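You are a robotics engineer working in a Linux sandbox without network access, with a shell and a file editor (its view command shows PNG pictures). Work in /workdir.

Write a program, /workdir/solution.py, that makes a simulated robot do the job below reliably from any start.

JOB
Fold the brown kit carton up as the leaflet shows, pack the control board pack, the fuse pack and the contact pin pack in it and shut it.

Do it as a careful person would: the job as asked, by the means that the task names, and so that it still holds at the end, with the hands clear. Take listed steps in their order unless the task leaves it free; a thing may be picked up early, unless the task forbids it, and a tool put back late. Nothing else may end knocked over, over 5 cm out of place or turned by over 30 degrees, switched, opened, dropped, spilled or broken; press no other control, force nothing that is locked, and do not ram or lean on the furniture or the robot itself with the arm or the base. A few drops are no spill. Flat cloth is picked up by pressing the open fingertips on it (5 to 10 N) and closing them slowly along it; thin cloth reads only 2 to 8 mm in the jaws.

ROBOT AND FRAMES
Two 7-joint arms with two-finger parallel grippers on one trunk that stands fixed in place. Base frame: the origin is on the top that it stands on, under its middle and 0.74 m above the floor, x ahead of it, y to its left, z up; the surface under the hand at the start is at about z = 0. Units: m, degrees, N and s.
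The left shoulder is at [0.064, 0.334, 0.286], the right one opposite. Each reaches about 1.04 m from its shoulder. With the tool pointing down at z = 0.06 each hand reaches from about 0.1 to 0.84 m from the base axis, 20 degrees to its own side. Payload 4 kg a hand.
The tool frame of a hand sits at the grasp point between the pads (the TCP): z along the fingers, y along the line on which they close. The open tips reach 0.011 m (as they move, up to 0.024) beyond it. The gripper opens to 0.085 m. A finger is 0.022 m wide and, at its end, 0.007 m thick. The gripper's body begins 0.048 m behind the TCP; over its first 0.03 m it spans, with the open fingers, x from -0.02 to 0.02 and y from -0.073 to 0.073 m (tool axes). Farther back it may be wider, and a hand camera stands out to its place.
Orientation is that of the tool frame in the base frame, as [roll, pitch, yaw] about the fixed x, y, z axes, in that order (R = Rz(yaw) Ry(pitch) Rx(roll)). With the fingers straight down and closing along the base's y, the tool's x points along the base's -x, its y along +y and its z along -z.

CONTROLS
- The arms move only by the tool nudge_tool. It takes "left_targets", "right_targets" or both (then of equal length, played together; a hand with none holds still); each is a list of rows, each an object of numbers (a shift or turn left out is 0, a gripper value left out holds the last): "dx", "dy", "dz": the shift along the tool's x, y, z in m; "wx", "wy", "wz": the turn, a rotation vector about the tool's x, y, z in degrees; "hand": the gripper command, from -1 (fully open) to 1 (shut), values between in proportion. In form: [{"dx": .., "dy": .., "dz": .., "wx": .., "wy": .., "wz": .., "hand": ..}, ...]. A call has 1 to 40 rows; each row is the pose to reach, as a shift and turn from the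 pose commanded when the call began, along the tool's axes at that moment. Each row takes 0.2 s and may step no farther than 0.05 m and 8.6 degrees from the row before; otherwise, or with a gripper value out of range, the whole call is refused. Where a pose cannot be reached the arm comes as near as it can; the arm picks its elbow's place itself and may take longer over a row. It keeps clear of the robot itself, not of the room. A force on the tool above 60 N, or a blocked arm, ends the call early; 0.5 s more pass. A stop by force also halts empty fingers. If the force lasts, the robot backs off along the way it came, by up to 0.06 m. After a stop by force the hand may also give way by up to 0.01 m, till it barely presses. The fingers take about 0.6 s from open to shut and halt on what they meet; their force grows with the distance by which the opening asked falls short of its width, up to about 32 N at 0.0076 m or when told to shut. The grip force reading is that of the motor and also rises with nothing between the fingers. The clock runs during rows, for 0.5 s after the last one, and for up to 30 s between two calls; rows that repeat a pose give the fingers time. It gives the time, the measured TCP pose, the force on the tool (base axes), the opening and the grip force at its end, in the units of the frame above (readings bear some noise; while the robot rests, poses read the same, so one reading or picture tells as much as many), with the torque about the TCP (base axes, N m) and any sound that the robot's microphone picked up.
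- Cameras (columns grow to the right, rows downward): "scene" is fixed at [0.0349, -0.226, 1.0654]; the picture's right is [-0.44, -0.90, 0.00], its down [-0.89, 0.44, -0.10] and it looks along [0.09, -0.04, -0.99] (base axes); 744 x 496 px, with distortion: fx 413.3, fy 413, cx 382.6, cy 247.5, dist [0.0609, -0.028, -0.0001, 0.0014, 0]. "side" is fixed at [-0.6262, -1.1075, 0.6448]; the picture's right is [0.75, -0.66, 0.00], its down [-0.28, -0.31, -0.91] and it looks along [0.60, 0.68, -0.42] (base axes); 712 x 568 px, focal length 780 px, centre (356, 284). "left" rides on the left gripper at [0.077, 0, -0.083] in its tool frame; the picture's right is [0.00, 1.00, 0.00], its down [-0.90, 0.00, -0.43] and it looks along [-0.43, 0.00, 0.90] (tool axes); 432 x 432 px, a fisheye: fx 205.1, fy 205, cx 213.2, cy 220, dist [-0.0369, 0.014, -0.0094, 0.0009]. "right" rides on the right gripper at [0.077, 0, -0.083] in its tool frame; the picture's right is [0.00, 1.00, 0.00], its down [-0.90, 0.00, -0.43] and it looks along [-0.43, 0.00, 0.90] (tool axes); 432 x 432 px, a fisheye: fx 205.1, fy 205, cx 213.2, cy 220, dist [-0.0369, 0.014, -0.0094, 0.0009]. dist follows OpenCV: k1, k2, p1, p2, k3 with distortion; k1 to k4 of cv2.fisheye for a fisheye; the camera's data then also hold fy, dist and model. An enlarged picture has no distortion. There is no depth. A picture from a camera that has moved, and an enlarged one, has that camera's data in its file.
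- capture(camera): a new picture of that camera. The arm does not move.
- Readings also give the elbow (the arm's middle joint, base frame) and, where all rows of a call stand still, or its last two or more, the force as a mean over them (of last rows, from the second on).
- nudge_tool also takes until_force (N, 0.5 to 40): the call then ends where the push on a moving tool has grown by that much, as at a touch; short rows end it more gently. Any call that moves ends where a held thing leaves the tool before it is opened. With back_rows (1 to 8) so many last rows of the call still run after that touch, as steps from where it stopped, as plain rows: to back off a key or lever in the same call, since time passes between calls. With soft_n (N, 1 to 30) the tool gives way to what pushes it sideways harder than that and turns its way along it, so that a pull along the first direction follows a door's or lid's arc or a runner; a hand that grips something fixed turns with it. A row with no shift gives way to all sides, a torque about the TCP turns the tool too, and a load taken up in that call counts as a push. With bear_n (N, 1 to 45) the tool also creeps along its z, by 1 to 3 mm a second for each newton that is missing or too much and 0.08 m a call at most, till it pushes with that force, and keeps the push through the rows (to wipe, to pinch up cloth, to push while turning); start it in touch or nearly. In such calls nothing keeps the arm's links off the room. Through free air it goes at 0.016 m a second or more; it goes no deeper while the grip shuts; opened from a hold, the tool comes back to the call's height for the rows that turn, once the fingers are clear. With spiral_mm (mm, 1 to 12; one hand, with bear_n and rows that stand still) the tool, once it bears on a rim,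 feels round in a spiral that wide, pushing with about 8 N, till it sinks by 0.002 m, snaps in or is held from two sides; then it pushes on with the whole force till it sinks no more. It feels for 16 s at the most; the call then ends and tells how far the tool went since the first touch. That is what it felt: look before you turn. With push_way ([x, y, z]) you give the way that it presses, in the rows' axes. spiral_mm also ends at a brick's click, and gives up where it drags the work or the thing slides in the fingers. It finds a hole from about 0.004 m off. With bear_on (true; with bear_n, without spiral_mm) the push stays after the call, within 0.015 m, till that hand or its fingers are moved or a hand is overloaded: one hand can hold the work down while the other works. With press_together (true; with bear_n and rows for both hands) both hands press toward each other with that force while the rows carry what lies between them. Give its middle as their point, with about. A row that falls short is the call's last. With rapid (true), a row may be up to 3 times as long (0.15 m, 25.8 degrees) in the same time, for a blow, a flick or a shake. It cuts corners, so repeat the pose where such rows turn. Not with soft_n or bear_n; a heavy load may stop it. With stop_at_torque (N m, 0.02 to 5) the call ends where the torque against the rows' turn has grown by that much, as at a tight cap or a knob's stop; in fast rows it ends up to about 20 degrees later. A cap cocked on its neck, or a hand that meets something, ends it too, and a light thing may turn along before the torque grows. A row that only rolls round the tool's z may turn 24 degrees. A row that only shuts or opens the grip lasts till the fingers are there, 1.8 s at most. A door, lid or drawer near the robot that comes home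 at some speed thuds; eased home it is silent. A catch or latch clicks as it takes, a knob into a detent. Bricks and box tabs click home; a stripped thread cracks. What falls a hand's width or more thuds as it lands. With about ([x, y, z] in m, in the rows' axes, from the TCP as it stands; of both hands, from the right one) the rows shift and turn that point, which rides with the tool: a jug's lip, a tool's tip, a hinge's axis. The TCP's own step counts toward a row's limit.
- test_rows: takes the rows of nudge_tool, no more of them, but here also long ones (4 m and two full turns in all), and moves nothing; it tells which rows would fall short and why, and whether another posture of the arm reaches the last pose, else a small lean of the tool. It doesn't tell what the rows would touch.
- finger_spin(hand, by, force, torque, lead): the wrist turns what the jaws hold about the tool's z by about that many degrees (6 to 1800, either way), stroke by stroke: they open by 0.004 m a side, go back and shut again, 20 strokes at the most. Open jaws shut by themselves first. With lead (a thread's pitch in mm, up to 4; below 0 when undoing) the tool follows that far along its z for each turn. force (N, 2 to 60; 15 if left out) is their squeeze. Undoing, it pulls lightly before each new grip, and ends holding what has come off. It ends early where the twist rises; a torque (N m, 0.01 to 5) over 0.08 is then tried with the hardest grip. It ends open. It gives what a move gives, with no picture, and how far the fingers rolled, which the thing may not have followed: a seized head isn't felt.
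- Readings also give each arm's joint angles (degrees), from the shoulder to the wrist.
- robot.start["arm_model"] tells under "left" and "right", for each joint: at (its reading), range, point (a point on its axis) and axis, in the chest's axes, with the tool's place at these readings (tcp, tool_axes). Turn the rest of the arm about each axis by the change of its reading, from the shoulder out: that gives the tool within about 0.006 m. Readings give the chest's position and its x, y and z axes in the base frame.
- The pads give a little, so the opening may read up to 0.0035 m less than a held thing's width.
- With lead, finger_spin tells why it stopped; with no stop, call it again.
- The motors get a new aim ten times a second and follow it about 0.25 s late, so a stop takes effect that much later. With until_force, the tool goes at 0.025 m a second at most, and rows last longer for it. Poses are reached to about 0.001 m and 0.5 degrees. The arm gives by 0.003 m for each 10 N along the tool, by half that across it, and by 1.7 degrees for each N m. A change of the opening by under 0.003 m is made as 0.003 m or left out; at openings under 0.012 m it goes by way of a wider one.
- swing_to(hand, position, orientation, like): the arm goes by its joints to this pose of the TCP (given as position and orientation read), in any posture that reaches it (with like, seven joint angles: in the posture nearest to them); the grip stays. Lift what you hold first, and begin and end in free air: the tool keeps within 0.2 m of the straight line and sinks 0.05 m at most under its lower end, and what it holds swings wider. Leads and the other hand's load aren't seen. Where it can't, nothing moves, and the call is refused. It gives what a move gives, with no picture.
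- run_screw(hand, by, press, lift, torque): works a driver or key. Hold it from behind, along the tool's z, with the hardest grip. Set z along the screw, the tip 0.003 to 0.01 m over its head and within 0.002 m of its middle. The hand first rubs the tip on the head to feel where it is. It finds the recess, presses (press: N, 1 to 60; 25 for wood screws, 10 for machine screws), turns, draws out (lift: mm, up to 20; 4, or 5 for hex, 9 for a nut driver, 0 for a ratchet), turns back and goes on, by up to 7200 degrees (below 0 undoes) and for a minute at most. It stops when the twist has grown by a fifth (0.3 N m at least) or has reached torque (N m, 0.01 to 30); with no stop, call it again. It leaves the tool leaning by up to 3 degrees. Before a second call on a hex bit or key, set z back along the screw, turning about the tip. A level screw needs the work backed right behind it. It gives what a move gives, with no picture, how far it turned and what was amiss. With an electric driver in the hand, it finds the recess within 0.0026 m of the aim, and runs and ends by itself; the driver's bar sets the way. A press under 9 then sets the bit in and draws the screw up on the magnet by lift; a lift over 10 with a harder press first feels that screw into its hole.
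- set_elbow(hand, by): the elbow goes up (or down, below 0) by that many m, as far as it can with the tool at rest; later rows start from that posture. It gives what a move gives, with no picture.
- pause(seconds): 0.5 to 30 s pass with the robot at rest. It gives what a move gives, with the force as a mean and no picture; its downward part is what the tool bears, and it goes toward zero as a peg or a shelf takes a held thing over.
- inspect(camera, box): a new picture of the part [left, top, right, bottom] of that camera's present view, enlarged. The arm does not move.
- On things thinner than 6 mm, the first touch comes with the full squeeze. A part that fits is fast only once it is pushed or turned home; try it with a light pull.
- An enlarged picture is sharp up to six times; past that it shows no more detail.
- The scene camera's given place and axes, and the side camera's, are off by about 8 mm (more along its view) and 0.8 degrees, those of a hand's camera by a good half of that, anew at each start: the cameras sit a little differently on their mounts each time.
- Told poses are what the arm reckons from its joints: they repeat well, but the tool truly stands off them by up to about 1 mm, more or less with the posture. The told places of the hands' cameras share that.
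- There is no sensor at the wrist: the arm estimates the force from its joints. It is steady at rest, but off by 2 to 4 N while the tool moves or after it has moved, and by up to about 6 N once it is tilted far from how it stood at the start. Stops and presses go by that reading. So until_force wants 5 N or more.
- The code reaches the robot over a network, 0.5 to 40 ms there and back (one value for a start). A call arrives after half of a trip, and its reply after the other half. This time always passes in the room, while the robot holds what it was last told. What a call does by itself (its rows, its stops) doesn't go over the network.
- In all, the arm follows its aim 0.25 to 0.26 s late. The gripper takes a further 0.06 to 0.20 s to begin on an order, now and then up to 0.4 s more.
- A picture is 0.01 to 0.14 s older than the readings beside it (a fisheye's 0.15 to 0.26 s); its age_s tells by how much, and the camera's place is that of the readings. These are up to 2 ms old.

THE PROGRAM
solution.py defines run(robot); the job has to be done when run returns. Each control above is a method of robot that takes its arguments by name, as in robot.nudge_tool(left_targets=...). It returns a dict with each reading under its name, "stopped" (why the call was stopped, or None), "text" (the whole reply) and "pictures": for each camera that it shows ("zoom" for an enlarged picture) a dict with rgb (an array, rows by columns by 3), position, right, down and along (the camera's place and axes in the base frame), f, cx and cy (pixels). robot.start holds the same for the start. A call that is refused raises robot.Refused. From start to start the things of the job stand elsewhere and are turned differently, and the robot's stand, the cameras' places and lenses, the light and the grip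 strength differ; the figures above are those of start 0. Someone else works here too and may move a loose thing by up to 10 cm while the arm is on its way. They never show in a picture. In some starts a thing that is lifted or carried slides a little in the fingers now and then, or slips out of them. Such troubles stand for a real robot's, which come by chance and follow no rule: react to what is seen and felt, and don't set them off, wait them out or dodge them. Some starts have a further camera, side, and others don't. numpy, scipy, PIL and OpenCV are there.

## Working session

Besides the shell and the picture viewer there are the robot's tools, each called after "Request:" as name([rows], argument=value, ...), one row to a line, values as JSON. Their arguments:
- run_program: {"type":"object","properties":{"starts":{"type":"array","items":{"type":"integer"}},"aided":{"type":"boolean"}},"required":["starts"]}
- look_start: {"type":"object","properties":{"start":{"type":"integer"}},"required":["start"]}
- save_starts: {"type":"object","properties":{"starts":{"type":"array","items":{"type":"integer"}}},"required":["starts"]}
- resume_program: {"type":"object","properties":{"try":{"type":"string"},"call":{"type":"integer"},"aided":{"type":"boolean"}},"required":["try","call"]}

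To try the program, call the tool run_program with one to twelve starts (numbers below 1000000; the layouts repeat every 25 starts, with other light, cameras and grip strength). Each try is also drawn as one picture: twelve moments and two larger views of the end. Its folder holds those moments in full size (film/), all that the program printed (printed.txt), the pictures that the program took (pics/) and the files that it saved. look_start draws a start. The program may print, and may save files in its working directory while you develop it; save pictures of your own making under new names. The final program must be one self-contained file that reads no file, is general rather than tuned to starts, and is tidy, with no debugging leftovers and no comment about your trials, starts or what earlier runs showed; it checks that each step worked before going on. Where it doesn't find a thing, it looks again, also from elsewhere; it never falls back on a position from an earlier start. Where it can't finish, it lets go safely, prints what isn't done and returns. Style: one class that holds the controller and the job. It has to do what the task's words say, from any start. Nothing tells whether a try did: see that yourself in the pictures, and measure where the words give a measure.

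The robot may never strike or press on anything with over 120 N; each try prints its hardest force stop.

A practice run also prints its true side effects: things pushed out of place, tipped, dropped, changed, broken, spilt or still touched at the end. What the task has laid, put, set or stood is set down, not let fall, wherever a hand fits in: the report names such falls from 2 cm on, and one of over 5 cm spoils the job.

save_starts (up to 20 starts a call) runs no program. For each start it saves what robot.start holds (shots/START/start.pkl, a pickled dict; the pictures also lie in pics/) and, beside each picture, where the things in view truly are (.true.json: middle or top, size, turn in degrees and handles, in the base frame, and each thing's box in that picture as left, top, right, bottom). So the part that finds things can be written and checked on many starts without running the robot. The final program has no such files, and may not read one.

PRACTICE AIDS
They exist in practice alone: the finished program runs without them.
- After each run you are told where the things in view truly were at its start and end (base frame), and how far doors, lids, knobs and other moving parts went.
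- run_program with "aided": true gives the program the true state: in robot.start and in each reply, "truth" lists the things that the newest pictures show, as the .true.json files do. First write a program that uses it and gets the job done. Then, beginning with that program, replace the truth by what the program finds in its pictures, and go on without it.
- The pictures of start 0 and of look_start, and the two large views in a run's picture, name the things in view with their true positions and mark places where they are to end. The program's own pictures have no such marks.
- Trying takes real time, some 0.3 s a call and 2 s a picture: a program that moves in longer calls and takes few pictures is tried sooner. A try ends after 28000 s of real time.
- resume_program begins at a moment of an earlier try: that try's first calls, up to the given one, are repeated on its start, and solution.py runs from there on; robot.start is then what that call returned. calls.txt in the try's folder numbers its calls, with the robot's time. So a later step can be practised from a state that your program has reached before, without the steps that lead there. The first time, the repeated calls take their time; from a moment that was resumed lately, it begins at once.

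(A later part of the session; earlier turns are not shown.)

```bash
cd /workdir/dev; cat p0_head.py p1_motion.py
```

```text
"""Folds the kit carton up as its leaflet shows, packs the three packs in it and shuts it."""
import re
from collections import namedtuple
from functools import partial
from itertools import product

import cv2
import numpy as np
from scipy.optimize import least_squares
from scipy.spatial import cKDTree
from scipy.spatial.transform import Rotation

HANDS = ("left", "right")
OTHER = {"left": "right", "right": "left"}
UP = np.array([0.0, 0.0, 1.0])
WIDE = 0.085                                    # full opening of a gripper
FINGER_WIDTH, FINGER_THICK = 0.022, 0.007
CARD = 0.003                                    # thickness of the card
FAIR = 4.0                                      # plans that cost less keep well clear of limits and things
KINDS = UNKNOWN, TABLE, BROWN, WHITE, BY_ARM, PINK, GREEN, BLUE = range(8)   # what a pixel shows


def _both_halves(half):
    return half + [(-u, v) for u, v in reversed(half)]


def _blank():
    """The flat blank in mm; u runs across it, v from the front wall to the lid.

    For each panel: its parent, a point of its crease, the way from the crease outward, its outline.
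    """
    def strip(parent, way, half):
        return parent, (0, half[0][1]), (0, way), _both_halves(half)

    panels = {
        "floor": (None, (0, 0), (0, 1), _both_halves([(91.5, -76.7), (91.5, 76.7)])),
        "front": strip("floor", -1, [(93, -76.7), (93, -124.7)]),
        "rim": strip("front", -1, [(88.7, -124.7), (88.7, -131.2)]),
        "inner": strip("rim", -1, [(88.5, -131.2), (85.7, -176.2), (68, -176.2), (66, -179.5),
                                   (35, -179.5), (33, -176.2)]),
        "back": strip("floor", 1, [(91.5, 76.7), (91.5, 124.5)]),
        "lid": strip("back", 1, [(87.3, 124.5), (87.3, 267.6)]),
        "flap": strip("lid", 1, [(82, 267.6), (70.7, 307)]),
    }
    for sign, end in ((1, "far"), (-1, "near")):
        for name, parent, crease, way, outline in (
            ("side", "floor", (91.5, 0), (1, 0), [(91.5, -73.5), (139.5, -73.5), (139.5, 73.5), (91.5, 73.5)]),
            ("front ear", end + " side", (116, -73.3), (0, -1),
             [(94.6, -73.3), (137.5, -73.3), (137.5, -111.5), (127.5, -131.7), (94.6, -131.7)]),
            ("back ear", end + " side", (116, 73.3), (0, 1),
             [(94.6, 73.3), (137.5, 73.3), (137.5, 107.5), (127.5, 127.5), (94.6, 127.5)]),
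            ("wing", "lid", (87, 210), (1, 0),
             [(87, 131), (95, 132.5), (103, 138), (112, 148), (120, 160), (127, 175), (127, 245.5), (87, 260)]),
        ):
            panels[f"{end} {name}"] = (parent, (sign * crease[0], crease[1]), (sign * way[0], way[1]),
                                       [(sign * u, v) for u, v in outline])
    return panels


Panel = namedtuple("Panel", "parent crease way outline")
PANELS = {name: Panel(parent, np.array([*crease, 0.0]) / 1000, np.array([*way, 0.0]),
                      np.array([(u, v, 0.0) for u, v in outline]) / 1000)
          for name, (parent, crease, way, outline) in _blank().items()}

# The packs in the order of packing: colour; length, width and height; where each goes in the carton (u, v);
# and whether it lies there with its length across, in which case it is gripped by its ends.
Pack = namedtuple("Pack", "kind size place across")
PACKS = {"control board pack": Pack(GREEN, (0.085, 0.056, 0.020), (-0.035, -0.013), False),
         "fuse pack": Pack(PINK, (0.060, 0.040, 0.018), (0.033, 0.045), True),
         "contact pin pack": Pack(BLUE, (0.065, 0.036, 0.018), (0.037, -0.020), False)}
LEAFLET = np.array([(0, -0.21, 0), (0, 0.21, 0), (0.135, 0.21, 0.265), (0.135, -0.21, 0.265)])   # its leaning face

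CELL = 0.005                                    # the map of the table
MAP = np.stack(np.meshgrid(np.arange(-0.4, 0.7, CELL), np.arange(-0.9, 0.9, CELL), 0.0, indexing="ij"), -1)[:, :, 0]

# Balls round a hand, in its tool frame: x, y, z, radius, and the share of the opening that adds to y.
HAND_BALLS = np.array(
    [(0, s * y, z, r, s * k) for s in (1, -1) for y, z, r, k in
     ((0.004, 0.010, 0.012, 0.5), (0.008, -0.012, 0.014, 0.5), (0.020, -0.036, 0.020, 0.4), (0.040, -0.062, 0.022, 0.15))]
    + [(0, 0, -0.075, 0.038, 0), (0, 0, -0.12, 0.042, 0), (0, 0, -0.17, 0.044, 0), (0, 0, -0.215, 0.044, 0),
       (0, 0, -0.26, 0.046, 0), (0.082, 0, -0.092, 0.022, 0), (-0.05, 0, -0.066, 0.02, 0), (-0.05, 0, -0.095, 0.02, 0),
       (0.055, 0.025, -0.16, 0.026, 0), (0.055, -0.025, -0.16, 0.026, 0),
       (0.02, 0, 0.008, 0.03, 0), (-0.02, 0, 0.008, 0.03, 0)])
FINGER_BALLS, LOAD_BALLS = [0, 1, 4, 5], [len(HAND_BALLS) - 2, len(HAND_BALLS) - 1]
ARM_BALLS = [(1, 3, k) for k in (0.3, 0.48, 0.66, 0.84, 1.0)] + [(3, 5, k) for k in (0.2, 0.4, 0.6, 0.8, 1.0)]
RADII = np.r_[HAND_BALLS[:, 3], [0.05] * len(ARM_BALLS)]
KEEP_OFF = np.r_[HAND_BALLS[:, 3], [0.085] * 5, [0.05] * 5]      # the radii between one arm and the other

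Step = namedtuple("Step", "pose width")                  # a tool pose and the opening that goes with it
Stroke = namedtuple("Stroke", "steps pace hold", defaults=[0])   # steps played in one go, then a rest in s
Move = namedtuple("Move", "hand steps cost tag")         # one way to do a stroke
Plan = namedtuple("Plan", "move joints balls cost")      # that way, with the arm's postures along it
# A two-handed step: the ways to do it, the ways to hold the carton meanwhile, the panels that it moves,
# and whether the carton is held by its rim.
Work = namedtuple("Work", "moves pins moving by_rim", defaults=[(), False])
# A fold: its crease, the works that can make it, how one is played, the angles that it leaves, the least that will do.
Fold = namedtuple("Fold", "name works play after least")
# A picture: the camera's name, pose and lens; each pixel's colour and kind.
View = namedtuple("View", "camera pose lens colours kinds")
LID = ("back", "lid", "flap", "far wing", "near wing")
FRONT = ("front", "rim", "inner")


class Stuck(Exception):
    """A step of the job cannot be done."""


def unit(v):
    v = np.asarray(v, float)
    return v / np.linalg.norm(v, axis=-1, keepdims=True)


def turn(axis, degrees):
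    x, y, z = axis
    cross = np.array([[0, -z, y], [z, 0, -x], [-y, x, 0]]) / np.sqrt(x * x + y * y + z * z)
    return np.eye(3) + np.sin(np.radians(degrees)) * cross + (1 - np.cos(np.radians(degrees))) * cross @ cross


def frame(axes, origin):
    pose = np.eye(4)
    pose[:3, :3], pose[:3, 3] = axes, origin
    return pose


def apply(pose, points):
    return np.asarray(points, float) @ pose[:3, :3].T + pose[:3, 3]


def moved(step, shift):
    return Step(frame(step.pose[:3, :3], step.pose[:3, 3] + shift), step.width)


def tool_axes(closing, lean=(0, 0, 0)):
    """Fingers down and closing along `closing`; then the wrist leans along `lean`, by its length in degrees."""
    y = unit(closing)
    axes = np.column_stack([np.cross(y, -UP), y, -UP])
    size = np.linalg.norm(lean)
    return turn(np.cross(UP, lean), size) @ axes if size > 1e-9 else axes


def tip_length(width):
    """How far the fingertips reach beyond the TCP at this opening."""
    return 0.024 - 0.057 * (1 - np.sqrt(1 - (width / 0.114 - 0.087) ** 2))


def tip_at(point, axes, width=0.0):
    return Step(frame(axes, np.asarray(point) - tip_length(width) * axes[:, 2]), width)


def tip_of(step):
    return apply(step.pose, (0, 0, tip_length(step.width)))


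def tip_corner(axes, toward):
    """From the middle of the shut fingertips to their edge or corner that reaches farthest that way."""
    share = np.clip(unit(toward) @ axes[:, :2] / 0.05, -1, 1)
    return axes[:, :2] @ (share * (FINGER_WIDTH / 2, FINGER_THICK))


def open_tip(axes, finger, toward):
    """From the middle between the wide open fingertips to the point of the one on the `finger` side
    that reaches farthest that way."""
    side = np.sign(axes[:, 1] @ finger)
    corners = np.array([(x, side * (WIDE / 2 + y), z) for x in (-0.01, 0.01) for y, z in ((0, 0), (0.007, 0), (0.0115, -0.003))]) @ axes.T
    reach = corners @ unit(toward)
    return corners[reach > reach.max() - 0.0005].mean(0)


def hand_balls(pose, width, loaded=False):
    """Middles of the balls that enclose a hand, for any array of poses."""
    width = np.broadcast_to(width, pose.shape[:-2])[..., None]
    local = np.broadcast_to(HAND_BALLS[:, :3], pose.shape[:-2] + (len(HAND_BALLS), 3)).copy()
    local[..., 1] += width * HAND_BALLS[:, 4]
    local[..., FINGER_BALLS, 2] += tip_length(width) - 0.024
    if not loaded:
        local[..., LOAD_BALLS, :] = (0, 0, -0.12)
    return local @ np.swapaxes(pose[..., :3, :3], -1, -2) + pose[..., None, :3, 3]


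def hand_gap(steps, points):
    """Least gap between a hand at any of these steps and the points."""
    balls = hand_balls(np.array([step.pose for step in steps]), np.array([step.width for step in steps]))
    return (np.linalg.norm(balls[:, :, None] - points, axis=-1).min(-1, initial=1) - HAND_BALLS[:, 3]).min()


def move_of(hand, strokes, cost):
    strokes = [Stroke(*stroke) for stroke in strokes]
    return Move(hand, [step for stroke in strokes for step in stroke.steps], cost, strokes)


def steps_between(a, b, length, degrees=7.0):
    """Even steps from a to b (without a), with the fingertips on a straight line."""
    spin = Rotation.from_matrix(a.pose[:3, :3].T @ b.pose[:3, :3]).as_rotvec()
    start, end = tip_of(a), tip_of(b)
    count = int(max(np.linalg.norm(end - start) / length, np.degrees(np.linalg.norm(spin)) / degrees) - 1e-6) + 1
    return [tip_at(start + k * (end - start), a.pose[:3, :3] @ Rotation.from_rotvec(k * spin).as_matrix(),
                   a.width + k * (b.width - a.width)) for k in np.arange(1, count + 1) / count]


def key_steps(steps, count):
    """So many of the steps, in their order; each takes the tool and the wrist farthest from those picked before."""
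    poses = np.array([step.pose for step in steps])
    marks = np.concatenate([poses[:, :3, 3], poses[:, :3, 3] - 0.3 * poses[:, :3, 2]], axis=1)
    gaps, picked = np.linalg.norm(marks[:, None] - marks, axis=-1), [0]
    while len(picked) < count:
        picked.append(gaps[picked].min(0).argmax())
    return [steps[k] for k in sorted(picked)]


def on_table(x, y, yaw):
    return frame(turn(UP, yaw), (x, y, 0))


def shifted(pose, x, y, yaw):
    """A pose turned about its own origin and shifted, both in the plane of the table."""
    return frame(turn(UP, yaw) @ pose[:3, :3], pose[:3, 3] + (x, y, 0))


def turn_between(a, b):
    spin = b[:3, :3] @ a[:3, :3].T
    return np.degrees(np.arctan2(spin[1, 0], spin[0, 0]))


def apart(a, b, lever=0.15):
    """How far two poses on the table differ, in m; a turn counts with this lever."""
    return max(np.linalg.norm((a - b)[:2, 3]), lever * np.radians(abs(turn_between(a, b))))


def toward(a, b, share):
    return shifted(a, *(share * (b - a)[:2, 3]), share * turn_between(a, b))


def poses_between(a, b, count):
    return [toward(a, b, share) for share in np.linspace(0, 1, count)]


def panel_pose(name, angles):
    """Takes a panel's points in the flat blank to where they are with the creases at these angles."""
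    panel = PANELS[name]
    if panel.parent is None:
        return np.eye(4)
    fold = turn((panel.way[1], -panel.way[0], 0), angles.get(name, 0.0))
    return panel_pose(panel.parent, angles) @ frame(fold, panel.crease - fold @ panel.crease)


def rectangle(length, width, height):
    return np.array([(1, 1, 2), (-1, 1, 2), (-1, -1, 2), (1, -1, 2)]) * (length, width, height) / 2


def border(outline, pitch):
    """Points about `pitch` apart round an outline."""
    return np.concatenate([np.linspace(a, b, int(np.linalg.norm(b - a) / pitch) + 1, endpoint=False)
                           for a, b in zip(outline, np.roll(outline, -1, axis=0))])


def fill(outline, pitch):
    """Points about `pitch` apart over a flat convex outline."""
    middle = np.mean(outline, axis=0)
    rings = int(np.linalg.norm(outline - middle, axis=1).max() / pitch) + 1
    return np.concatenate([middle[None]] + [border(middle + k * (outline - middle), pitch) for k in np.arange(1, rings + 1) / rings])


def cells(points):
    """The map's cells under these points."""
    index = np.round((np.asarray(points)[..., :2] - MAP[0, 0, :2]) / CELL).astype(int)
    return tuple(np.moveaxis(np.clip(index, 0, np.array(MAP.shape[:2]) - 1), -1, 0))


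def distance_in(area):
    """For each cell of the map, how far it lies inside the area."""
    return CELL * cv2.distanceTransform(area.astype(np.uint8), cv2.DIST_L2, 5)


def sample(picture, pixels):
    pixels = np.clip(pixels, -9, 9999).astype(np.float32)
    if picture.dtype == np.float32:
        return cv2.remap(picture, pixels, None, cv2.INTER_LINEAR)
    column, row = np.moveaxis(np.round(pixels).astype(int), -1, 0)
    inside = (row >= 0) & (row < picture.shape[0]) & (column >= 0) & (column < picture.shape[1])
    return picture[row * inside, column * inside] * inside


OUTLINES = {name: border(panel.outline, 0.007) for name, panel in PANELS.items()}
SURFACES = {name: fill(panel.outline, 0.014) for name, panel in PANELS.items()}


class CartonPacker:
    def __init__(self, robot):
        self.robot = robot
        self.state = robot.start
        self.sounds = []
        self.aim = {hand: self.measured(hand) for hand in HANDS}
        self.arms = {hand: self.read_arm(hand) for hand in HANDS}
        self.mounts = self.mount_balls()
        self.random = np.random.default_rng(0)
        self.pinning = None          # (hand, spot on the blank) while a hand pins the carton down
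        self.carrying = None         # the hand that holds a pack
        self.carton = frame(np.eye(3), CARD / 2 * UP)    # from the blank's (u, v, up) to the base frame
        self.planned = self.carton   # where the carton was when the present moves were planned
        self.angles = dict.fromkeys(PANELS, 0.0)         # crease angles in degrees
        self.leaflet = self.clutter = np.zeros((0, 3))   # points on the leaflet, and on other things that lie around
        self.packs = {}              # the pose of each loose pack that has been found
        self.packed = {}             # the pose, in the carton, of each pack that is in its place
        self.casts = {}              # each camera's colour cast
        self.camera_errors = {camera: np.zeros(6) for camera in ("scene", *HANDS)}
        self.bare = np.zeros(MAP.shape[:2], bool)        # where the table was seen with nothing on it
        self.inland = self.open = np.zeros(MAP.shape[:2])   # how far a place is from the table's edge, and from things
        self.update_obstacles()

    # ------------------------------------------------------------------ readings and plain moves

    def note(self, reply):
        self.state = reply
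        self.sounds += [line for line in reply["text"].splitlines() if "click" in line]
        return reply

    def measured(self, hand):
        axes = Rotation.from_euler("xyz", self.state[hand + "_orientation"], degrees=True).as_matrix()
        return Step(frame(axes, self.state[hand + "_position"]), min(WIDE, self.state[hand + "_grip_width"]))
< truncated lines 320-430 >
...lbow) * np.sin(swivel), upper + fore * np.cos(elbow)
        slope = np.arccos(np.clip(target[..., 2] / np.hypot(x, z), -1, 1))
        base = np.arctan2(target[..., 1], target[..., 0]) - np.arctan2(y, np.hypot(x, z) * np.sin(slope))
        shoulder = slope - np.arctan2(x, z)
        forearm = about(2, base) @ about(1, shoulder) @ about(2, swivel) @ about(1, elbow)
        rest = np.swapaxes(forearm, -1, -2) @ (poses[:, :3, :3] @ upright[:3, :3].T)[:, None]
        twist = np.arctan(rest[..., 1, 2] / (rest[..., 0, 2] + 1e-9))
        rest = about(2, -twist) @ rest
        joints = np.stack([base, shoulder, swivel, elbow, twist, np.arctan2(rest[..., 0, 2], rest[..., 2, 2]),
                           np.arctan2(rest[..., 1, 0], rest[..., 1, 1])], -1)
        return signs * ((joints + np.pi) % (2 * np.pi) - np.pi)

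    # ------------------------------------------------------------------ clearance

    def mount_balls(self):
        """The robot's fixed parts as balls (x, y, z, radius): the camera mast and the feet of the arms."""
        mast = [(0, 0, 0.02, 0.05), (0, 0, 0.045, 0.048), (-0.17, 0, 0.8, 0.11)]
        mast += [(x, 0, 0.095, 0.027) for x in (-0.07, -0.04, 0, 0.025, 0.047)]
        mast += [(-0.26 * (z - 0.1), 0, z, 0.024) for z in np.arange(0.12, 0.75, 0.035)]
        feet = [(*self.arms[hand]["points"][0, :2], z, 0.066 if z < 0.2 else 0.08) for hand in HANDS for z in np.arange(0.02, 0.31, 0.04)]
        return np.array(mast + feet)

    def carton_points(self, pose=None, without=(), angles=None):
        pose = self.carton if pose is None else pose
        return np.concatenate([apply(pose @ panel_pose(name, angles or self.angles), SURFACES[name])
                               for name in PANELS if name not in without] + [np.zeros((0, 3))])

    def pack_points(self, name):
        pose = self.packs[name] if name in self.packs else self.carton @ self.packed[name]
        return apply(pose, fill(rectangle(*PACKS[name].size), 0.012))

    def update_obstacles(self, without=()):
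        far_away = np.array([[9.0, 9.0, 9.0]])
        packs = [self.pack_points(name) for name in (*self.packs, *self.packed) if name not in without]
        self.fixed = cKDTree(np.concatenate([far_away, self.leaflet, self.clutter, *packs]))
        card = self.carton_points(without=without)
        self.card = cKDTree(np.concatenate([far_away, card[card[:, 2] > 0.008]]))

    def balls(self, hand, joints, width):
        """Middles of the balls that enclose the arm, for any array of postures."""
        pose, points, _ = self.forward(hand, joints)
        on_arm = np.stack([(1 - k) * points[..., a, :] + k * points[..., b, :] for a, b, k in ARM_BALLS], -2)
        return np.concatenate([hand_balls(pose, width, self.carrying == hand), on_arm], -2)

    def balls_now(self, hand):
        return self.balls(hand, self.joints(hand), self.aim[hand].width)

    def clearance(self, balls, slack=None, touching=True):
        """Least gap to the room, the carton and the robot's fixed parts.

        With a slack the fingers may touch the table, and unless told otherwise the carton;
        the rest of the hand may then come so much nearer to both.
        """
        flat = balls.reshape(-1, 3)
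        shape = balls.shape[:-1]
        card = self.card.query(flat, distance_upper_bound=0.085)[0].reshape(shape) - RADII
        table = balls[..., 2] - RADII
        if slack is not None:
            table[..., FINGER_BALLS] = 1
        if slack and touching:
            card[..., FINGER_BALLS] = 1
        card = np.minimum(card, table) + (slack or 0)
        fixed = self.fixed.query(flat, distance_upper_bound=0.085)[0].reshape(shape) - RADII
        near = flat[:, 0] < 0.21
        square = (flat[near] ** 2).sum(1)[:, None] + (self.mounts[:, :3] ** 2).sum(1) - 2 * flat[near] @ self.mounts[:, :3].T
        mounts = np.full(len(flat), 0.09)
        mounts[near] = (np.sqrt(np.abs(square)) - self.mounts[:, 3]).min(1)
        mounts = mounts.reshape(shape) - RADII
        mounts[..., len(HAND_BALLS)] = 1
        return np.minimum(np.minimum(card, fixed), mounts).min(-1)

    @staticmethod
    def gap(balls, others):
        """Least gap between an arm in any array of postures and all the `others`, which are the other arm's balls."""
        others = np.reshape(others, (-1, len(RADII), 3))
        low, high = balls.reshape(-1, 3).min(0) - 0.2, balls.reshape(-1, 3).max(0) + 0.2
        keep = np.ones(others.shape[:2], bool)
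        keep[1:] = (np.diff(np.floor(others / 0.012), axis=0) != 0).any(-1)
        keep &= ((others > low) & (others < high)).all(-1)
        radii, others = np.broadcast_to(KEEP_OFF, keep.shape)[keep].astype(np.float32), others[keep].astype(np.float32)
        flat = balls.reshape(-1, 3).astype(np.float32)
        square = flat @ (-2 * others.T)
        square += (others ** 2).sum(-1)
        square += (flat ** 2).sum(-1)[:, None] + np.float32(1e-6)
        nearest = (np.sqrt(square, out=square) - radii).min(-1, initial=0.2)
        return (nearest.reshape(balls.shape[:-1]) - KEEP_OFF).min(-1)

    # ------------------------------------------------------------------ planning

    def plans(self, moves, slack=0.012, touching=True, samples=12):
        """Those of the moves that an arm can follow, with a posture for each, the best first."""
        found = []
        for hand in HANDS:
            own = [move for move in moves if move.hand == hand]
            if not own:
                continue
            arm, count = self.arms[hand], min(samples, max(len(move.steps) for move in own))
            picks = [key_steps(move.steps, count) for move in own]
            poses = np.array([[step.pose for step in steps] for steps in picks])
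            widths = np.array([[step.width for step in steps] for steps in picks])
            guesses = self.first_guesses(hand, poses[:, 0])
            which = np.repeat(np.arange(len(own)), guesses.shape[1])
            track = guesses.reshape(-1, 1, 7)
            good = ((track > arm["low"]) & (track < arm["high"])).all((1, 2))
            track, which = track[good], which[good]
            for k in range(count):
                if not len(which):
                    break
                joints, miss = self.inverse(hand, track[:, -1], poses[which, k], 4 if k else 3)
                room = np.minimum(joints - arm["low"], arm["high"] - joints).min(1)
                good = (miss < 0.002) & (room > np.radians(3))
                track, which = np.concatenate([track, joints[:, None]], axis=1)[good], which[good]
            if not len(which):
                continue
            track = track[:, 1:]
            balls = self.balls(hand, track, widths[which])
            free = self.clearance(balls, slack, touching).min(1)
            room = np.degrees(np.minimum(track - arm["low"], arm["high"] - track).min((1, 2)))
            cost = (np.array([own[k].cost for k in which]) + 2 * np.clip(1 - room / 15, 0, 1) ** 2
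                    + 3 * np.clip(1 - free / 0.03, 0, 1) ** 2 + 0.15 * np.abs(np.diff(track, axis=1)).max(2).sum(1)
                    + 0.1 * np.abs(track[:, 0] - self.joints(hand)).max(1)
                    + 0.3 * np.abs(track[:, :, 2]).max(1) ** 2 + 0.2 * np.abs(track[:, :, 4]).max(1) ** 2)
            kept = {}
            for k in np.argsort(cost):
                alike = kept.setdefault(which[k], [])
                if free[k] > 0.003 and len(alike) < 3 and all(np.abs(track[k, 0] - other).max() > 0.3 for other in alike):
                    alike.append(track[k, 0])
                    found.append(Plan(own[which[k]], track[k], balls[k], cost[k]))
        return sorted(found, key=lambda plan: plan.cost)

    def best_beside(self, plans, hand, others, limit=np.inf):
        """The best of this hand's plans while the other arm takes these postures: (cost, plan)."""
        plans, best = [plan for plan in plans if plan.move.hand == hand], (limit, None)
        for first in range(0, len(plans), 60):
            batch = plans[first:first + 60]
            if batch[0].cost >= best[0]:
                break
            balls = np.array([plan.balls for plan in batch])
            gap = self.gap(balls, others).min(1)
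            costs = np.where(gap > 0.012, 3 * np.clip(1 - gap / 0.05, 0, 1) ** 2, np.inf) + [plan.cost for plan in batch]
            if costs.min() < best[0]:
                best = (costs.min(), batch[int(costs.argmin())])
        return best

    def best_pair(self, firsts, seconds):
        """The best two plans that the two arms can carry out side by side: (cost, first, second)."""
        best = (np.inf, None, None)
        for hand in HANDS:
            for first in [plan for plan in firsts if plan.move.hand == hand][:16]:
                cost, second = self.best_beside(seconds, OTHER[hand], first.balls, best[0] - first.cost)
                if second:
                    best = (cost + first.cost, first, second)
        return best

    def route(self, hand, goal, width, direct, ceiling=None):
        """Postures to swing through to the goal, clear of everything; None if there are none.

        Given a ceiling, the load stays under it, and over places from which it could be picked up again.
        """
        arm, start, others = self.arms[hand], self.joints(hand), self.balls_now(OTHER[hand])

        def free(joints):
            balls = self.balls(hand, joints, width)
            gaps, load = [self.clearance(balls), self.gap(balls, others) - 0.01], balls[..., LOAD_BALLS, :].mean(-2)
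            if ceiling:
                gaps += [self.inland[cells(load)] - 0.005, self.open[cells(load)] - 0.005, ceiling - load[..., 2]]
            return np.stack(gaps, -1)

        def least(joints, end, at_end):
            way = np.abs(joints - end).max(-1, keepdims=True)
            return np.minimum(at_end + 0.3 * way, np.maximum(at_end, 0) + 0.04 * way)

        def clear(a, b):
            joints = a[..., None, :] + np.linspace(0, 1, 17)[:, None] * (b - a)[..., None, :]
            need = np.minimum(0.025, np.minimum(least(joints, start, at_start), least(joints, goal, at_goal)))
            return (free(joints) > need).all((-2, -1))

        at_start, at_goal = free(np.array([start, goal])) - 0.004
        if at_goal[1] < -0.004:
            return None
        if direct and clear(start, goal):
            return [goal]
        trees = [[start]], [[goal]]          # the ways found so far from either end
        between, bias = np.linspace(start, goal, 60), np.array([0, 0.5, 0, 0.3, 0, 0, 0]) * (not ceiling)
        if ceiling:
            between[::3, 1:6], between[1::3, 1:6] = np.radians([(25, 0, 135, 0, 38), (12, 0, 130, 0, 55)])      # the arm drawn in
        for spread in (0.08, 0.15, 0.3) * 5 if ceiling else (0.15, 0.3, 0.5) * 4:
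            seeds = [self.random.choice([way[-1] for way in ways], 40) for ways in trees] + [between]
            vias = np.concatenate(seeds) + spread * (self.random.normal(size=(140, 7)) - bias)
            vias = np.clip(vias, arm["low"] + 0.1, arm["high"] - 0.1)
            vias, links = vias[free(vias).min(-1) > 0.02], []
            for ways in trees if len(vias) else ():
                ends = np.array([way[-1] for way in ways])
                nearest = np.linalg.norm(vias[:, None] - ends, axis=-1).argmin(1)
                links.append({k: [*ways[nearest[k]], vias[k]] for k in np.flatnonzero(clear(ends[nearest], vias))})
                ways += links[-1].values()
            whole = [way[:-1] + links[1][k][::-1] for k, way in links[0].items() if k in links[1]] if links else []
            if whole:
                way = min(whole, key=lambda way: np.abs(np.diff(way, axis=0)).max(1).sum())
                for k in range(len(way) - 2, 0 if direct else 1, -1):
                    way = way[:k] + way[k + int(clear(way[k - 1], way[k + 1])):]
                return way[1:]
        return None

    def travel(self, hand, goal, width=None):
        """Brings the arm to a posture through free air. Tells whether it got there."""
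        width = self.aim[hand].width if width is None else width
        for attempt in range(3):
            if np.abs(goal - self.joints(hand)).max() < 0.02:
                break
            find = partial(self.route, hand, goal, max(width, self.aim[hand].width) if width else 0.0, not attempt)
            route = self.carrying == hand and (find(ceiling=0.2) or find(ceiling=0.32)) or find()
            if route is None:
                return False
            if not width and self.aim[hand].width:
                self.grip(hand, 0.0)
            if all(self.swing_in_parts(hand, joints) for joints in route):
                break
        else:
            return False
        if abs(width - self.aim[hand].width) > 1e-4:
            self.grip(hand, width)
        return True

    def swing_in_parts(self, hand, goal):
        """Short swings keep to the straight way between the postures."""
        start = self.joints(hand)
        parts = int(np.abs((goal - start) * (1, 1, 1, 1, 0.5, 0.7, 0.2)).max() / 0.7) + 1
        return all(self.swing(hand, joints) for joints in np.linspace(start, goal, parts + 1)[1:])

    def park(self, hand, *others):
        """Takes the arm up and out to its own side, clear of the other arm's coming postures."""
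        postures = np.radians([(bearing, shoulder, 0, elbow, 0, 180 - shoulder - elbow, 0)
                               for bearing in (-10, -35, -60, -90, 15) for shoulder, elbow in ((10, 85), (0, 80))])
        postures[:, 6] = self.joints(hand)[6]
        balls = self.balls(hand, postures, self.aim[hand].width)
        room = np.minimum(self.clearance(balls), self.gap(balls, [self.balls_now(OTHER[hand]), *(one for more in others for one in more)]) - 0.05)
        order = np.argsort(np.abs(postures - self.joints(hand)).max(1) + 50 * np.clip(0.03 - room, 0, None))
        return any(self.travel(hand, postures[k]) for k in order[:4])

    def make_way(self, plan):
        """Moves the other arm aside if it stands where this plan's arm has to work."""
        other = OTHER[plan.move.hand]
        if self.gap(plan.balls, self.balls_now(other)).min() < 0.05:
            self.park(other, plan.balls)

    def take_up(self, *plans):
        """Brings each plan's arm to its first posture, moving an arm that is in the way aside."""
        def arrive(plan):
            return self.travel(plan.move.hand, plan.joints[0], plan.move.steps[0].width)

        if all(arrive(plan) for plan in plans) or all(arrive(plan) for plan in plans[::-1]):
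            return
        for plan in plans:
            other = OTHER[plan.move.hand]
            if (not self.pinning or self.pinning[0] != other) and self.park(other, plan.balls[:1]):
                if arrive(plan) and all(arrive(rest) for rest in plans):
                    return
        raise Stuck("an arm finds no free way to its work")
```

```bash
cd /workdir/dev; for s in 25 28 39 41 48 49 67 37 46 59 80; do echo "-- $s"; awk '/== inner/{f=1} /== flap/{f=0} f' ../runs/069_start$s/log.txt | grep -E "   w |track|moved|== rim|click" | head -7 | sed "s/'//g; s/  */ /g" | cut -c1-150; done
```

```text
-- 25
#422 t677 c55 track [ 0.168 -0.045] 1 err [0.6 3.3] -0.0 
#436 t702 c55 moved6 [ 0.168 -0.049] 1 err [0.6 2. ] -0.2 {inner: (47, 43)} 
 w r [ 0.4 -124.7 11.9] lag [0.5 4.4 7. ] F [ 0. 12. 23.] 3 [0, 4, 112]
#457 t732 c56 track [ 0.168 -0.049] 1 err [-0.3 -0. ] -0.1 {inner: (67, 62)} 
#478 t771 c57 track [ 0.168 -0.05 ] 1 err [0.6 0.3] -0.4 {front: (49, 50)} 
#478 t771 c58 == rim l 0.0 -0.1 v c0.6 pin 0.00,0.15 -0.5 0.0 v c2.8
 #500 nudge_tool [heard: click, click]
-- 28
#339 t577 c51 track [ 0.266 -0.064] 4 err [-0.2 -1.7] -0.0 {inner: (48, 51)} 
 w r [ 1.5 -124.1 13.8] lag [1.5 5.1 8.8] F [-1. 9. 26.] 3 [0, 0, 117]
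#360 t608 c52 track [ 0.266 -0.066] 4 err [-0.3 -1.7] -0.1 {inner: (68, 67)} 
#390 t655 c54 track [ 0.266 -0.065] 4 err [ 0.1 -1.1] 0.3 {front: (51, 51)} 
#390 t655 c54 == rim r 0.0 -0.1 v c0.8
 #399 nudge_tool [heard: click, click]
#406 t680 c55 track [ 0.268 -0.069] 4 err [ 0.1 -0.8] 0.1 {front: (90, 89), rim: (85, 86), inner: (95, 94)} 
-- 39
#334 t547 c36 track [ 0.244 -0.07 ] -1 err [ 1.5 -2. ] 0.4 {inner: (47, 38)} 
#340 t557 c37 track [ 0.244 -0.07 ] -1 err [ 0.7 -3.7] -0.2 
 w l [ 0.9 -123.1 11.3] lag [0.8 6. 6.4] F [-2. 12. 18.] 3 [0, 7, 110]
#355 t577 c37 track [ 0.245 -0.07 ] -1 err [1.3 1. ] 0.4 {inner: (69, 63)} 
#376 t616 c38 track [ 0.245 -0.069] -1 err [ 1.5 -1.5] 0.2 {front: (50, 49)} 
#376 t616 c39 == rim r -0.2 -0.1 v c1.6 pin 0.00,0.15 0.0 0.0 v c2.2
 #406 nudge_tool [heard: click, click]
-- 41
#296 t482 c35 track [ 0.244 -0.066] 0 err [ 2.5 -1.7] 0.1 
#303 t489 c36 track [ 0.244 -0.066] 0 err [ 1. -2.4] -0.5 
#316 t512 c36 track [ 0.245 -0.065] 0 err [ 2.5 -0.6] -0.0 {inner: (45, 44)} 
 w l [ 0.5 -122. 17.9] lag [ 0.4 7.1 13. ] F [-7. 21. 33.] 3 [0, 1, 115]
#337 t543 c37 track [ 0.245 -0.066] 0 err [ 2.9 -0.3] 0.3 {inner: (69, 66)} 
#344 t552 c38 track [ 0.245 -0.066] 0 err [ 3. -0.2] 0.4 
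#358 t582 c38 track [ 0.245 -0.066] 0 err [ 2.9 -0.4] 0.3 {front: (48, 48)} 
-- 48
#316 t528 c35 track [ 0.25 -0.07] 3 err [ 0.7 -0.8] -0.5 {inner: (41, 36)} 
#323 t539 c36 track [ 0.25 -0.07] 3 err [ 0.9 -2.5] -0.4 
 w l [ 0.6 -121.5 18.4] lag [ 0.5 7.5 13.5] F [-4. 21. 31.] 3 [0, 1, 115]
#338 t559 c36 track [ 0.25 -0.07] 3 err [ 0.4 -0. ] -0.4 {inner: (69, 66)} 
#359 t600 c38 track [ 0.25 -0.069] 3 err [ 1.7 -2.9] 0.1 {front: (51, 48)} 
#359 t600 c39 == rim r 0.0 -0.1 v c1.3 pin 0.00,0.15 0.0 0.0 v c2.2
 #390 nudge_tool [heard: click, click]
-- 49
#388 t613 c49 track [ 0.243 -0.074] 2 err [-0.3 -1. ] 0.2 {inner: (45, 36)} 
#395 t624 c51 BADVISION track [ 0.243 -0.074] 2 err [-0.3 -4.4] -0.0 
 w l [ 0.1 -121.9 22.3] lag [ 0. 7.2 17.3] F [-5. 26. 41.] 3 [0, 0, 116]
#410 t644 c51 track [ 0.243 -0.075] 2 err [-0. -1.1] -0.0 {inner: (68, 66)} 
#430 t682 c52 track [ 0.243 -0.074] 2 err [-0.2 -1.5] -0.1 {front: (49, 49)} 
#430 t682 c53 == rim r -0.2 -0.1 v c1.5 pin 0.00,0.15 0.0 0.0 v c2.2
 #460 nudge_tool [heard: click, click]
-- 67
#323 t529 c36 track [ 0.245 -0.065] 1 err [0.8 0.8] 0.2 {inner: (45, 40)} 
 w l [ 1.1 -125. 13.1] lag [1. 4. 8.2] F [ 1. 14. 21.] 3 [0, 5, 111]
#344 t560 c37 track [ 0.245 -0.065] 1 err [1.1 0.3] -0.1 {inner: (70, 63)} 
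#365 t598 c38 track [ 0.245 -0.064] 1 err [ 0.5 -2.1] 0.1 {front: (50, 48)} 
#365 t598 c39 == rim r -0.0 -0.1 v c1.4 pin 0.00,0.15 0.0 0.0 v c2.2
 #396 nudge_tool [heard: click, click]
#403 t660 c41 track [ 0.245 -0.069] 1 err [0.1 0.6] -0.3 {front: (90, 89), rim: (85, 88), inner: (95, 91)} 
-- 37
#302 t519 c33 track [ 0.248 -0.066] 2 err [-0.7 -0.8] -0.2 {inner: (41, 34)} 
 w l [ 0.6 -121.9 21.9] lag [ 0.4 7.1 17. ] F [-6. 21. 36.] 3 [0, 0, 116]
#324 t550 c35 track [ 0.249 -0.067] 2 err [-0.8 -0.9] -0.2 {inner: (69, 66)} 
#345 t589 c35 track [ 0.249 -0.067] 2 err [-0. -0.8] 0.0 {front: (50, 49)} 
#345 t589 c36 == rim r -0.0 -0.1 v c1.3 pin 0.00,0.15 0.0 0.0 v c2.2
 REFUSED swing_to right it found no way there; nothing moved
#380 t640 c38 moved28 [ 0.248 -0.096] 2 err [-1.3 0.3] -0.1 {front: (50, 51), rim: (9, 12), inner: (75, 73)} 
-- 46
#329 t538 c36 track [ 0.235 -0.061] -3 err [ 0.5 -0.4] -0.2 {inner: (40, 33)} shots3
#335 t547 c37 track [ 0.235 -0.061] -3 err [ 1. -3.8] -0.0 
 w l [ 0.3 -119.5 21.4] lag [ 0.2 9.6 16.5] F [-7. 25. 38.] 3 [0, 0, 116]
#350 t568 c37 track [ 0.235 -0.062] -3 err [1.4 0.2] -0.2 {inner: (69, 66)} 
#375 t609 c39 track [ 0.235 -0.061] -3 err [0.1 0.4] -0.2 {front: (48, 48)} shots3
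#375 t609 c40 == rim r -0.2 -0.1 v c1.6 pin 0.00,0.15 0.0 0.0 v c2.3
#412 t673 c41 TROUBLE the tabs of the front wall do not click into their slots
-- 59
#378 t628 c53 track [ 0.239 -0.069] 3 err [-0.3 -0.4] -0.1 {inner: (41, 37)} 
 w l [ 0.4 -121.1 21.2] lag [ 0.2 8. 16.3] F [-4. 30. 34.] 3 [0, 0, 116]
#399 t659 c55 track [ 0.239 -0.07 ] 3 err [-0.2 0.4] -0.0 {inner: (68, 66)} 
#419 t697 c55 track [ 0.24 -0.069] 3 err [ 0.2 -0.5] -0.0 {front: (49, 48)} 
#419 t697 c56 == rim r -0.2 -0.1 v c1.5 pin 0.00,0.15 0.0 0.0 v c2.3
 REFUSED swing_to right it found no way there; nothing moved
#456 t760 c58 TROUBLE the tabs of the front wall do not click into their slots
-- 80
#288 t474 c35 track [ 0.242 -0.072] -1 err [-1. -0.1] -0.1 {inner: (34, 31)} shots3
 w l [ 0.8 -123.9 16. ] lag [ 0.7 5.3 11. ] F [-2. 16. 25.] 3 [0, 4, 113]
#309 t503 c36 track [ 0.243 -0.072] -1 err [-0.4 0.2] -0.0 {inner: (70, 64)} 
#333 t543 c37 track [ 0.243 -0.072] -1 err [-0.8 0.1] 0.0 {front: (48, 49)} shots3
#333 t543 c38 == rim r -0.2 -0.1 v c1.6 pin 0.00,0.15 0.0 0.0 v c2.2
#369 t617 c40 TROUBLE the tabs of the front wall do not click into their slots
#374 t621 c40 track [ 0.244 -0.077] -1 err [-1.4 0.3] -0.3 {rim: (14, 40), inner: (82, 73)} 
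```

```bash
cd /workdir/dev; sed -n 318,432p <(cat p0_head.py p1_motion.py)
```

```text
        axes = Rotation.from_euler("xyz", self.state[hand + "_orientation"], degrees=True).as_matrix()
        return Step(frame(axes, self.state[hand + "_position"]), min(WIDE, self.state[hand + "_grip_width"]))

    def joints(self, hand):
        return np.radians(self.state[hand + "_joint angles"])

    def lag(self, hand):
        """How far the tool stands off its aim, which tells what pushes on it."""
        return self.measured(hand).pose[:3, 3] - self.aim[hand].pose[:3, 3]

    def play(self, paths, pace=0.02, **options):
        """Moves the hands through their steps, `pace` m a row at most. Tells whether all were reached."""
        rows = {}
        for hand, steps in paths.items():
            rows[hand] = [row for a, b in zip([self.aim[hand], *steps], steps) for row in steps_between(a, b, pace)]
        first, count = 0, max(map(len, rows.values()))
        while first < count:
            batch = {hand: [steps[min(k, len(steps) - 1)] for k in range(first, min(count, first + 40))]
                     for hand, steps in rows.items()}
            targets = {hand + "_targets": [self.row(hand, step) for step in steps] for hand, steps in batch.items()}
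            reply = self.note(self.robot.nudge_tool(**targets, **options))
            short = bool(reply["stopped"]) or "out of reach" in reply["text"]
            for hand, steps in batch.items():
                self.aim[hand] = Step(self.measured(hand).pose, steps[-1].width) if short else steps[-1]
            card_slid = re.search(r"stopped in row (\d+).*held thing left", reply["text"])
            if card_slid and not self.carrying:
                done = first + int(card_slid[1])
                for hand, steps in rows.items():
                    self.aim[hand] = Step(self.aim[hand].pose, steps[min(done, len(steps)) - 1].width)
                return done >= count or self.play({hand: steps[min(done, len(steps) - 1):] for hand, steps in rows.items()}, pace, **options)
            if short:
                return False
            first += 40
        return True

    def row(self, hand, step):
        change = np.linalg.inv(self.aim[hand].pose) @ step.pose
        spin = Rotation.from_matrix(change[:3, :3]).as_rotvec(degrees=True)
        values = (*change[:3, 3], *spin, np.clip(1 - 2 * step.width / WIDE, -1, 1))
        return dict(zip(("dx", "dy", "dz", "wx", "wy", "wz", "hand"), map(float, values)))

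    def grip(self, hand, width):
        step = Step(self.aim[hand].pose, width)
        self.note(self.robot.nudge_tool(**{hand + "_targets": [self.row(hand, step)]}))
        self.aim[hand] = step

    def swing(self, hand, joints):
        pose = self.forward(hand, joints)[0]
        try:
            reply = self.note(self.robot.swing_to(
                hand=hand, position=pose[:3, 3].tolist(), like=np.degrees(joints).tolist(),
                orientation=Rotation.from_matrix(pose[:3, :3]).as_euler("xyz", degrees=True).tolist()))
        except self.robot.Refused:
            return False
        self.aim[hand] = Step(self.measured(hand).pose if reply["stopped"] else pose, self.aim[hand].width)
        return not reply["stopped"] and np.abs(self.joints(hand) - joints).max() < 0.25

    # ------------------------------------------------------------------ kinematics

    def read_arm(self, hand):
        model, chest = self.robot.start["arm_model"][hand], np.array(self.robot.start["chest position"])
        axes = unit(model["axis"])
        cross = np.array([np.cross(axis, -np.eye(3)) for axis in axes])
        low, high = np.radians(model["range"]).T
        return dict(at=np.radians(model["at"]), low=low, high=high, axes=axes, cross=cross, cross2=cross @ cross,
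                    points=np.array(model["point"]) + chest,
                    tool=frame(np.array(model["tool_axes"]).T, np.array(model["tcp"]) + chest))

    def forward(self, hand, joints):
        """The tool's pose, and a point and the axis of each joint, for any array of postures."""
        arm = self.arms[hand]
        change = (joints - arm["at"])[..., None, None]
        turns = np.eye(3) + np.sin(change) * arm["cross"] + (1 - np.cos(change)) * arm["cross2"]
        shape = joints.shape[:-1]
        axes, shift = np.broadcast_to(np.eye(3), shape + (3, 3)), np.zeros(shape + (3,))
        points, ways = [], []
        for k in range(7):
            points.append(axes @ arm["points"][k] + shift)
            ways.append(axes @ arm["axes"][k])
            axes = axes @ turns[..., k, :, :]
            shift = points[-1] - axes @ arm["points"][k]
        pose = np.zeros(shape + (4, 4))
        pose[..., :3, :] = axes @ arm["tool"][:3]
        pose[..., :3, 3] += shift
        pose[..., 3, 3] = 1
        return pose, np.stack(points, -2), np.stack(ways, -2)

    def inverse(self, hand, joints, goals, rounds):
        """Damped least squares from these postures to these poses: the postures, and what each still misses."""
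        arm = self.arms[hand]
        for k in range(rounds + 1):
            pose, points, ways = self.forward(hand, joints)
            spin = np.cross(pose[:, :3, :3], goals[:, :3, :3], axis=1).sum(2) / 2
            miss = np.concatenate([goals[:, :3, 3] - pose[:, :3, 3], 0.3 * spin], axis=1)
            if k == rounds:
                return joints, np.linalg.norm(miss, axis=1)
            effect = np.concatenate([np.cross(ways, pose[:, None, :3, 3] - points), 0.3 * ways], axis=2)
            change = (effect @ np.linalg.solve(effect.transpose(0, 2, 1) @ effect + 1e-4 * np.eye(6), miss[..., None]))[..., 0]
            change *= np.minimum(1, 0.5 / (np.abs(change).max(axis=1, keepdims=True) + 1e-9))
            joints = np.clip(joints + change, arm["low"], arm["high"])

    def first_guesses(self, hand, poses):
        """For each pose a few elbow-up postures that nearly reach it, worked out for an arm without offsets."""
        def about(axis, angles):
            return Rotation.from_rotvec(angles.reshape(-1, 1) * np.eye(3)[axis]).as_matrix().reshape(*angles.shape, 3, 3)

        upright, points, ways = self.forward(hand, np.zeros(7))
        upper, fore, tool = np.diff([*points[[1, 3, 5], 2], upright[2, 3]])
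        signs = np.sign(ways.sum(1))
        target = (poses[:, :3, 3] - tool * poses[:, :3, 2] - (*points[0, :2], points[1, 2]))[:, None]
        elbow = np.arccos(np.clip(((target ** 2).sum(-1) - upper ** 2 - fore ** 2) / (2 * upper * fore), -1, 1))
        elbow, swivel = np.broadcast_arrays(elbow, np.radians([-44, -20, 0, 20, 44]))
        x, y, z = fore * np.sin(elbow) * np.cos(swivel), fore * np.sin(elbow) * np.sin(swivel), upper + fore * np.cos(elbow)
        slope = np.arccos(np.clip(target[..., 2] / np.hypot(x, z), -1, 1))
        base = np.arctan2(target[..., 1], target[..., 0]) - np.arctan2(y, np.hypot(x, z) * np.sin(slope))
```

```bash
cd /workdir/runs; for D in 06[0-8]*; do if grep -q "== rim" $D/log.txt 2>/dev/null; then echo "$D $(grep -E '== front ' $D/log.txt | tail -1| cut -d= -f3) | $(awk '/== rim/{f=1} /== flap/{f=0} f' $D/log.txt | grep -E '== rim|click|TROUBLE' | sed 's/.*== rim//; s/.*heard: //; s/.*TROUBLE/T/' | cut -c1-60 | tr '\n' ';' | cut -c1-150)"; fi; done
```

```text
062_start30  | ;click, click'];
062_start5  | ;STUCK the tabs of the front wall do not click into their slo;
065_start26  front l 0.0 -0.1 u c0.3 |  l 0.0 -0.1 v c0.4;T a hand was stopped on its way; l 0.0 -0.1 v c0.3 pin 0.00,0.15 0.5 -0.0 u c1.3;click, click'];
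065_start29  front r 0.0 -0.2 u c0.6 pin 0.00,0.15 0.5 0.0 v c1.1 |  r 0.0 -0.1 v c0.4;T a hand was stopped on its way; r 0.0 -0.1 v c0.3 pin 0.00,0.15 0.5 0.0 v c1.1;click, click'];
065_start34  front l -0.0 -0.2 u c0.6 pin 0.00,0.15 0.5 -0.0 v c1.2 |  l -0.0 -0.1 v c0.4;T a hand was stopped on its way; l -0.0 -0.1 v c0.3 pin 0.00,0.15 0.5 -0.0 v c1.1;T a hand was stopped on its way; l -0.0 -0.1 v c
065_start38  front l -0.0 -0.1 u c0.6 pin 0.00,0.09 -0.3 -0.0 v c0.4 |  l -0.0 -0.1 v c0.3 pin 0.00,0.15 -0.5 -0.0 v c1.0;click, click'];
066_start26  front l 0.0 -0.1 u c0.5 |  r 0.0 -0.1 v c0.8 pin 0.00,0.15 -0.3 0.0 v c0.8;click, click'];T the tabs of the front wall do not click into their slots; r -0.0 -0.1 v c0.8 pin 0.0
066_start29  front r 0.0 -0.4 u c1.0 |  r 0.0 -0.1 v c0.3;click, click'];
066_start30  front l 0.0 -0.1 u c0.4 |  l 0.0 -0.1 v c0.4;click, click'];T the tabs of the front wall do not click into their slots; l 0.0 -0.1 v c0.4 pin 0.00,0.15 0.5 -0.0 v c1.2;T the ta
066_start32  front l 0.0 -0.1 u c0.4 |  l 0.0 -0.1 v c0.4;click, click'];
066_start34  front l 0.0 -0.1 u c0.4 |  l 0.0 -0.1 v c0.4;T a hand was stopped on its way; l 0.0 -0.1 v c0.4 pin 0.00,0.15 0.5 -0.0 v c1.3;T the tabs of the front wall do not click into the
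068_start54  front r 0.0 -0.1 u c0.4 |  r 0.0 -0.1 v c0.4;click, click'];
068_start56  front r -0.0 -0.1 u c0.4 |  r -0.0 -0.1 v c0.4;click, click'];
068_start57  front l 0.0 -0.1 u c0.5 |  l -0.0 -0.1 v c0.4;click, click'];
068_start63  front l -0.0 -0.1 u c0.5 |  l -0.0 -0.1 v c0.4;click, click'];
068_start65  front r -0.0 -0.4 u c0.9 |  r -0.0 -0.1 v c0.6;click, click'];
068_start67  front l 0.0 -0.1 u c0.5 |  l 0.0 -0.1 v c0.4;T the tabs of the front wall do not click into their slots; l 0.0 -0.1 v c0.3 pin 0.00,0.15 0.5 -0.0 u c1.1;T the tabs of the front
068_start76  front l -0.0 -0.4 u c1.0 pin 0.00,0.09 0.4 -0.4 v c0.9 |  l -0.0 -0.1 v c0.5;click, click'];
068_start80  front l -0.0 -0.1 u c0.4 |  l -0.0 -0.1 v c0.4;click, click'];
```

```bash
cd /workdir/runs/069_start80; ls; ls film; sed -n 330,372p calls.txt | cut -c1-150; cat /workdir/dev/pv.py
```

```text
calls.txt
film
film.png
log.txt
map.pkl
pics
printed.txt
records.pkl
solution.py
state133.pkl
state162.pkl
state184.pkl
state206.pkl
state229.pkl
state252.pkl
state288.pkl
state309.pkl
state333.pkl
00_0s.png
01_26s.png
02_62s.png
03_103s.png
04_147s.png
05_203s.png
06_325s.png
07_446s.png
08_541s.png
09_606s.png
10_714s.png
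11_822s.png
330 542.1 s pause
331 542.1 s capture
332 543.4 s pause
333 543.4 s capture
334 546.0 s nudge_tool
335 548.5 s swing_to
336 550.1 s swing_to
337 551.7 s swing_to
338 563.3 s swing_to
339 565.5 s swing_to
340 570.1 s swing_to
341 574.7 s swing_to
342 578.1 s swing_to
343 579.4 s swing_to
344 580.1 s swing_to
345 582.7 s swing_to
346 585.2 s swing_to
347 586.3 s pause
348 586.3 s capture
349 587.3 s pause
350 587.3 s capture
351 588.5 s nudge_tool
352 590.0 s nudge_tool
353 591.0 s nudge_tool
354 592.0 s pause
355 592.0 s capture
356 593.0 s pause
357 593.0 s capture
358 594.2 s nudge_tool
359 597.6 s nudge_tool
360 601.5 s nudge_tool
361 604.6 s nudge_tool
362 606.1 s nudge_tool
363 607.4 s nudge_tool
364 609.7 s nudge_tool
365 611.0 s nudge_tool
366 613.3 s nudge_tool
367 614.6 s nudge_tool
368 616.4 s nudge_tool
369 617.3 s nudge_tool
370 619.0 s nudge_tool
371 620.0 s pause
372 620.0 s capture
# pv.py RUN_START n1,n2.. [height] : pictures taken at those calls -> s1.png
import sys,glob,cv2,numpy as np
D='/workdir/runs/'+sys.argv[1]; Hh=int(sys.argv[3]) if len(sys.argv)>3 else 400
calls=[l.split() for l in open(D+'/calls.txt')]; pics=sorted(f for f in glob.glob(D+'/pics/*.png') if not f.split('/')[-1].startswith('000'))
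ns=[int(c[0]) for c in calls if c[3] in('capture','inspect')]
ims=[]
for n in sys.argv[2].split(','):
    f=glob.glob(D+'/film/%s*'%n[1:])[0] if n[0]=='f' else pics[ns.index(int(n))]; im=cv2.imread(f); im=cv2.resize(im,None,fx=Hh/im.shape[0],fy=Hh/im.shape[0],interpolation=cv2.INTER_AREA); cv2.putText(im,n,(5,20),0,.6,(0,0,255),2); ims.append(im)
cv2.imwrite('/workdir/dev/s1.png',np.hstack(ims))
```

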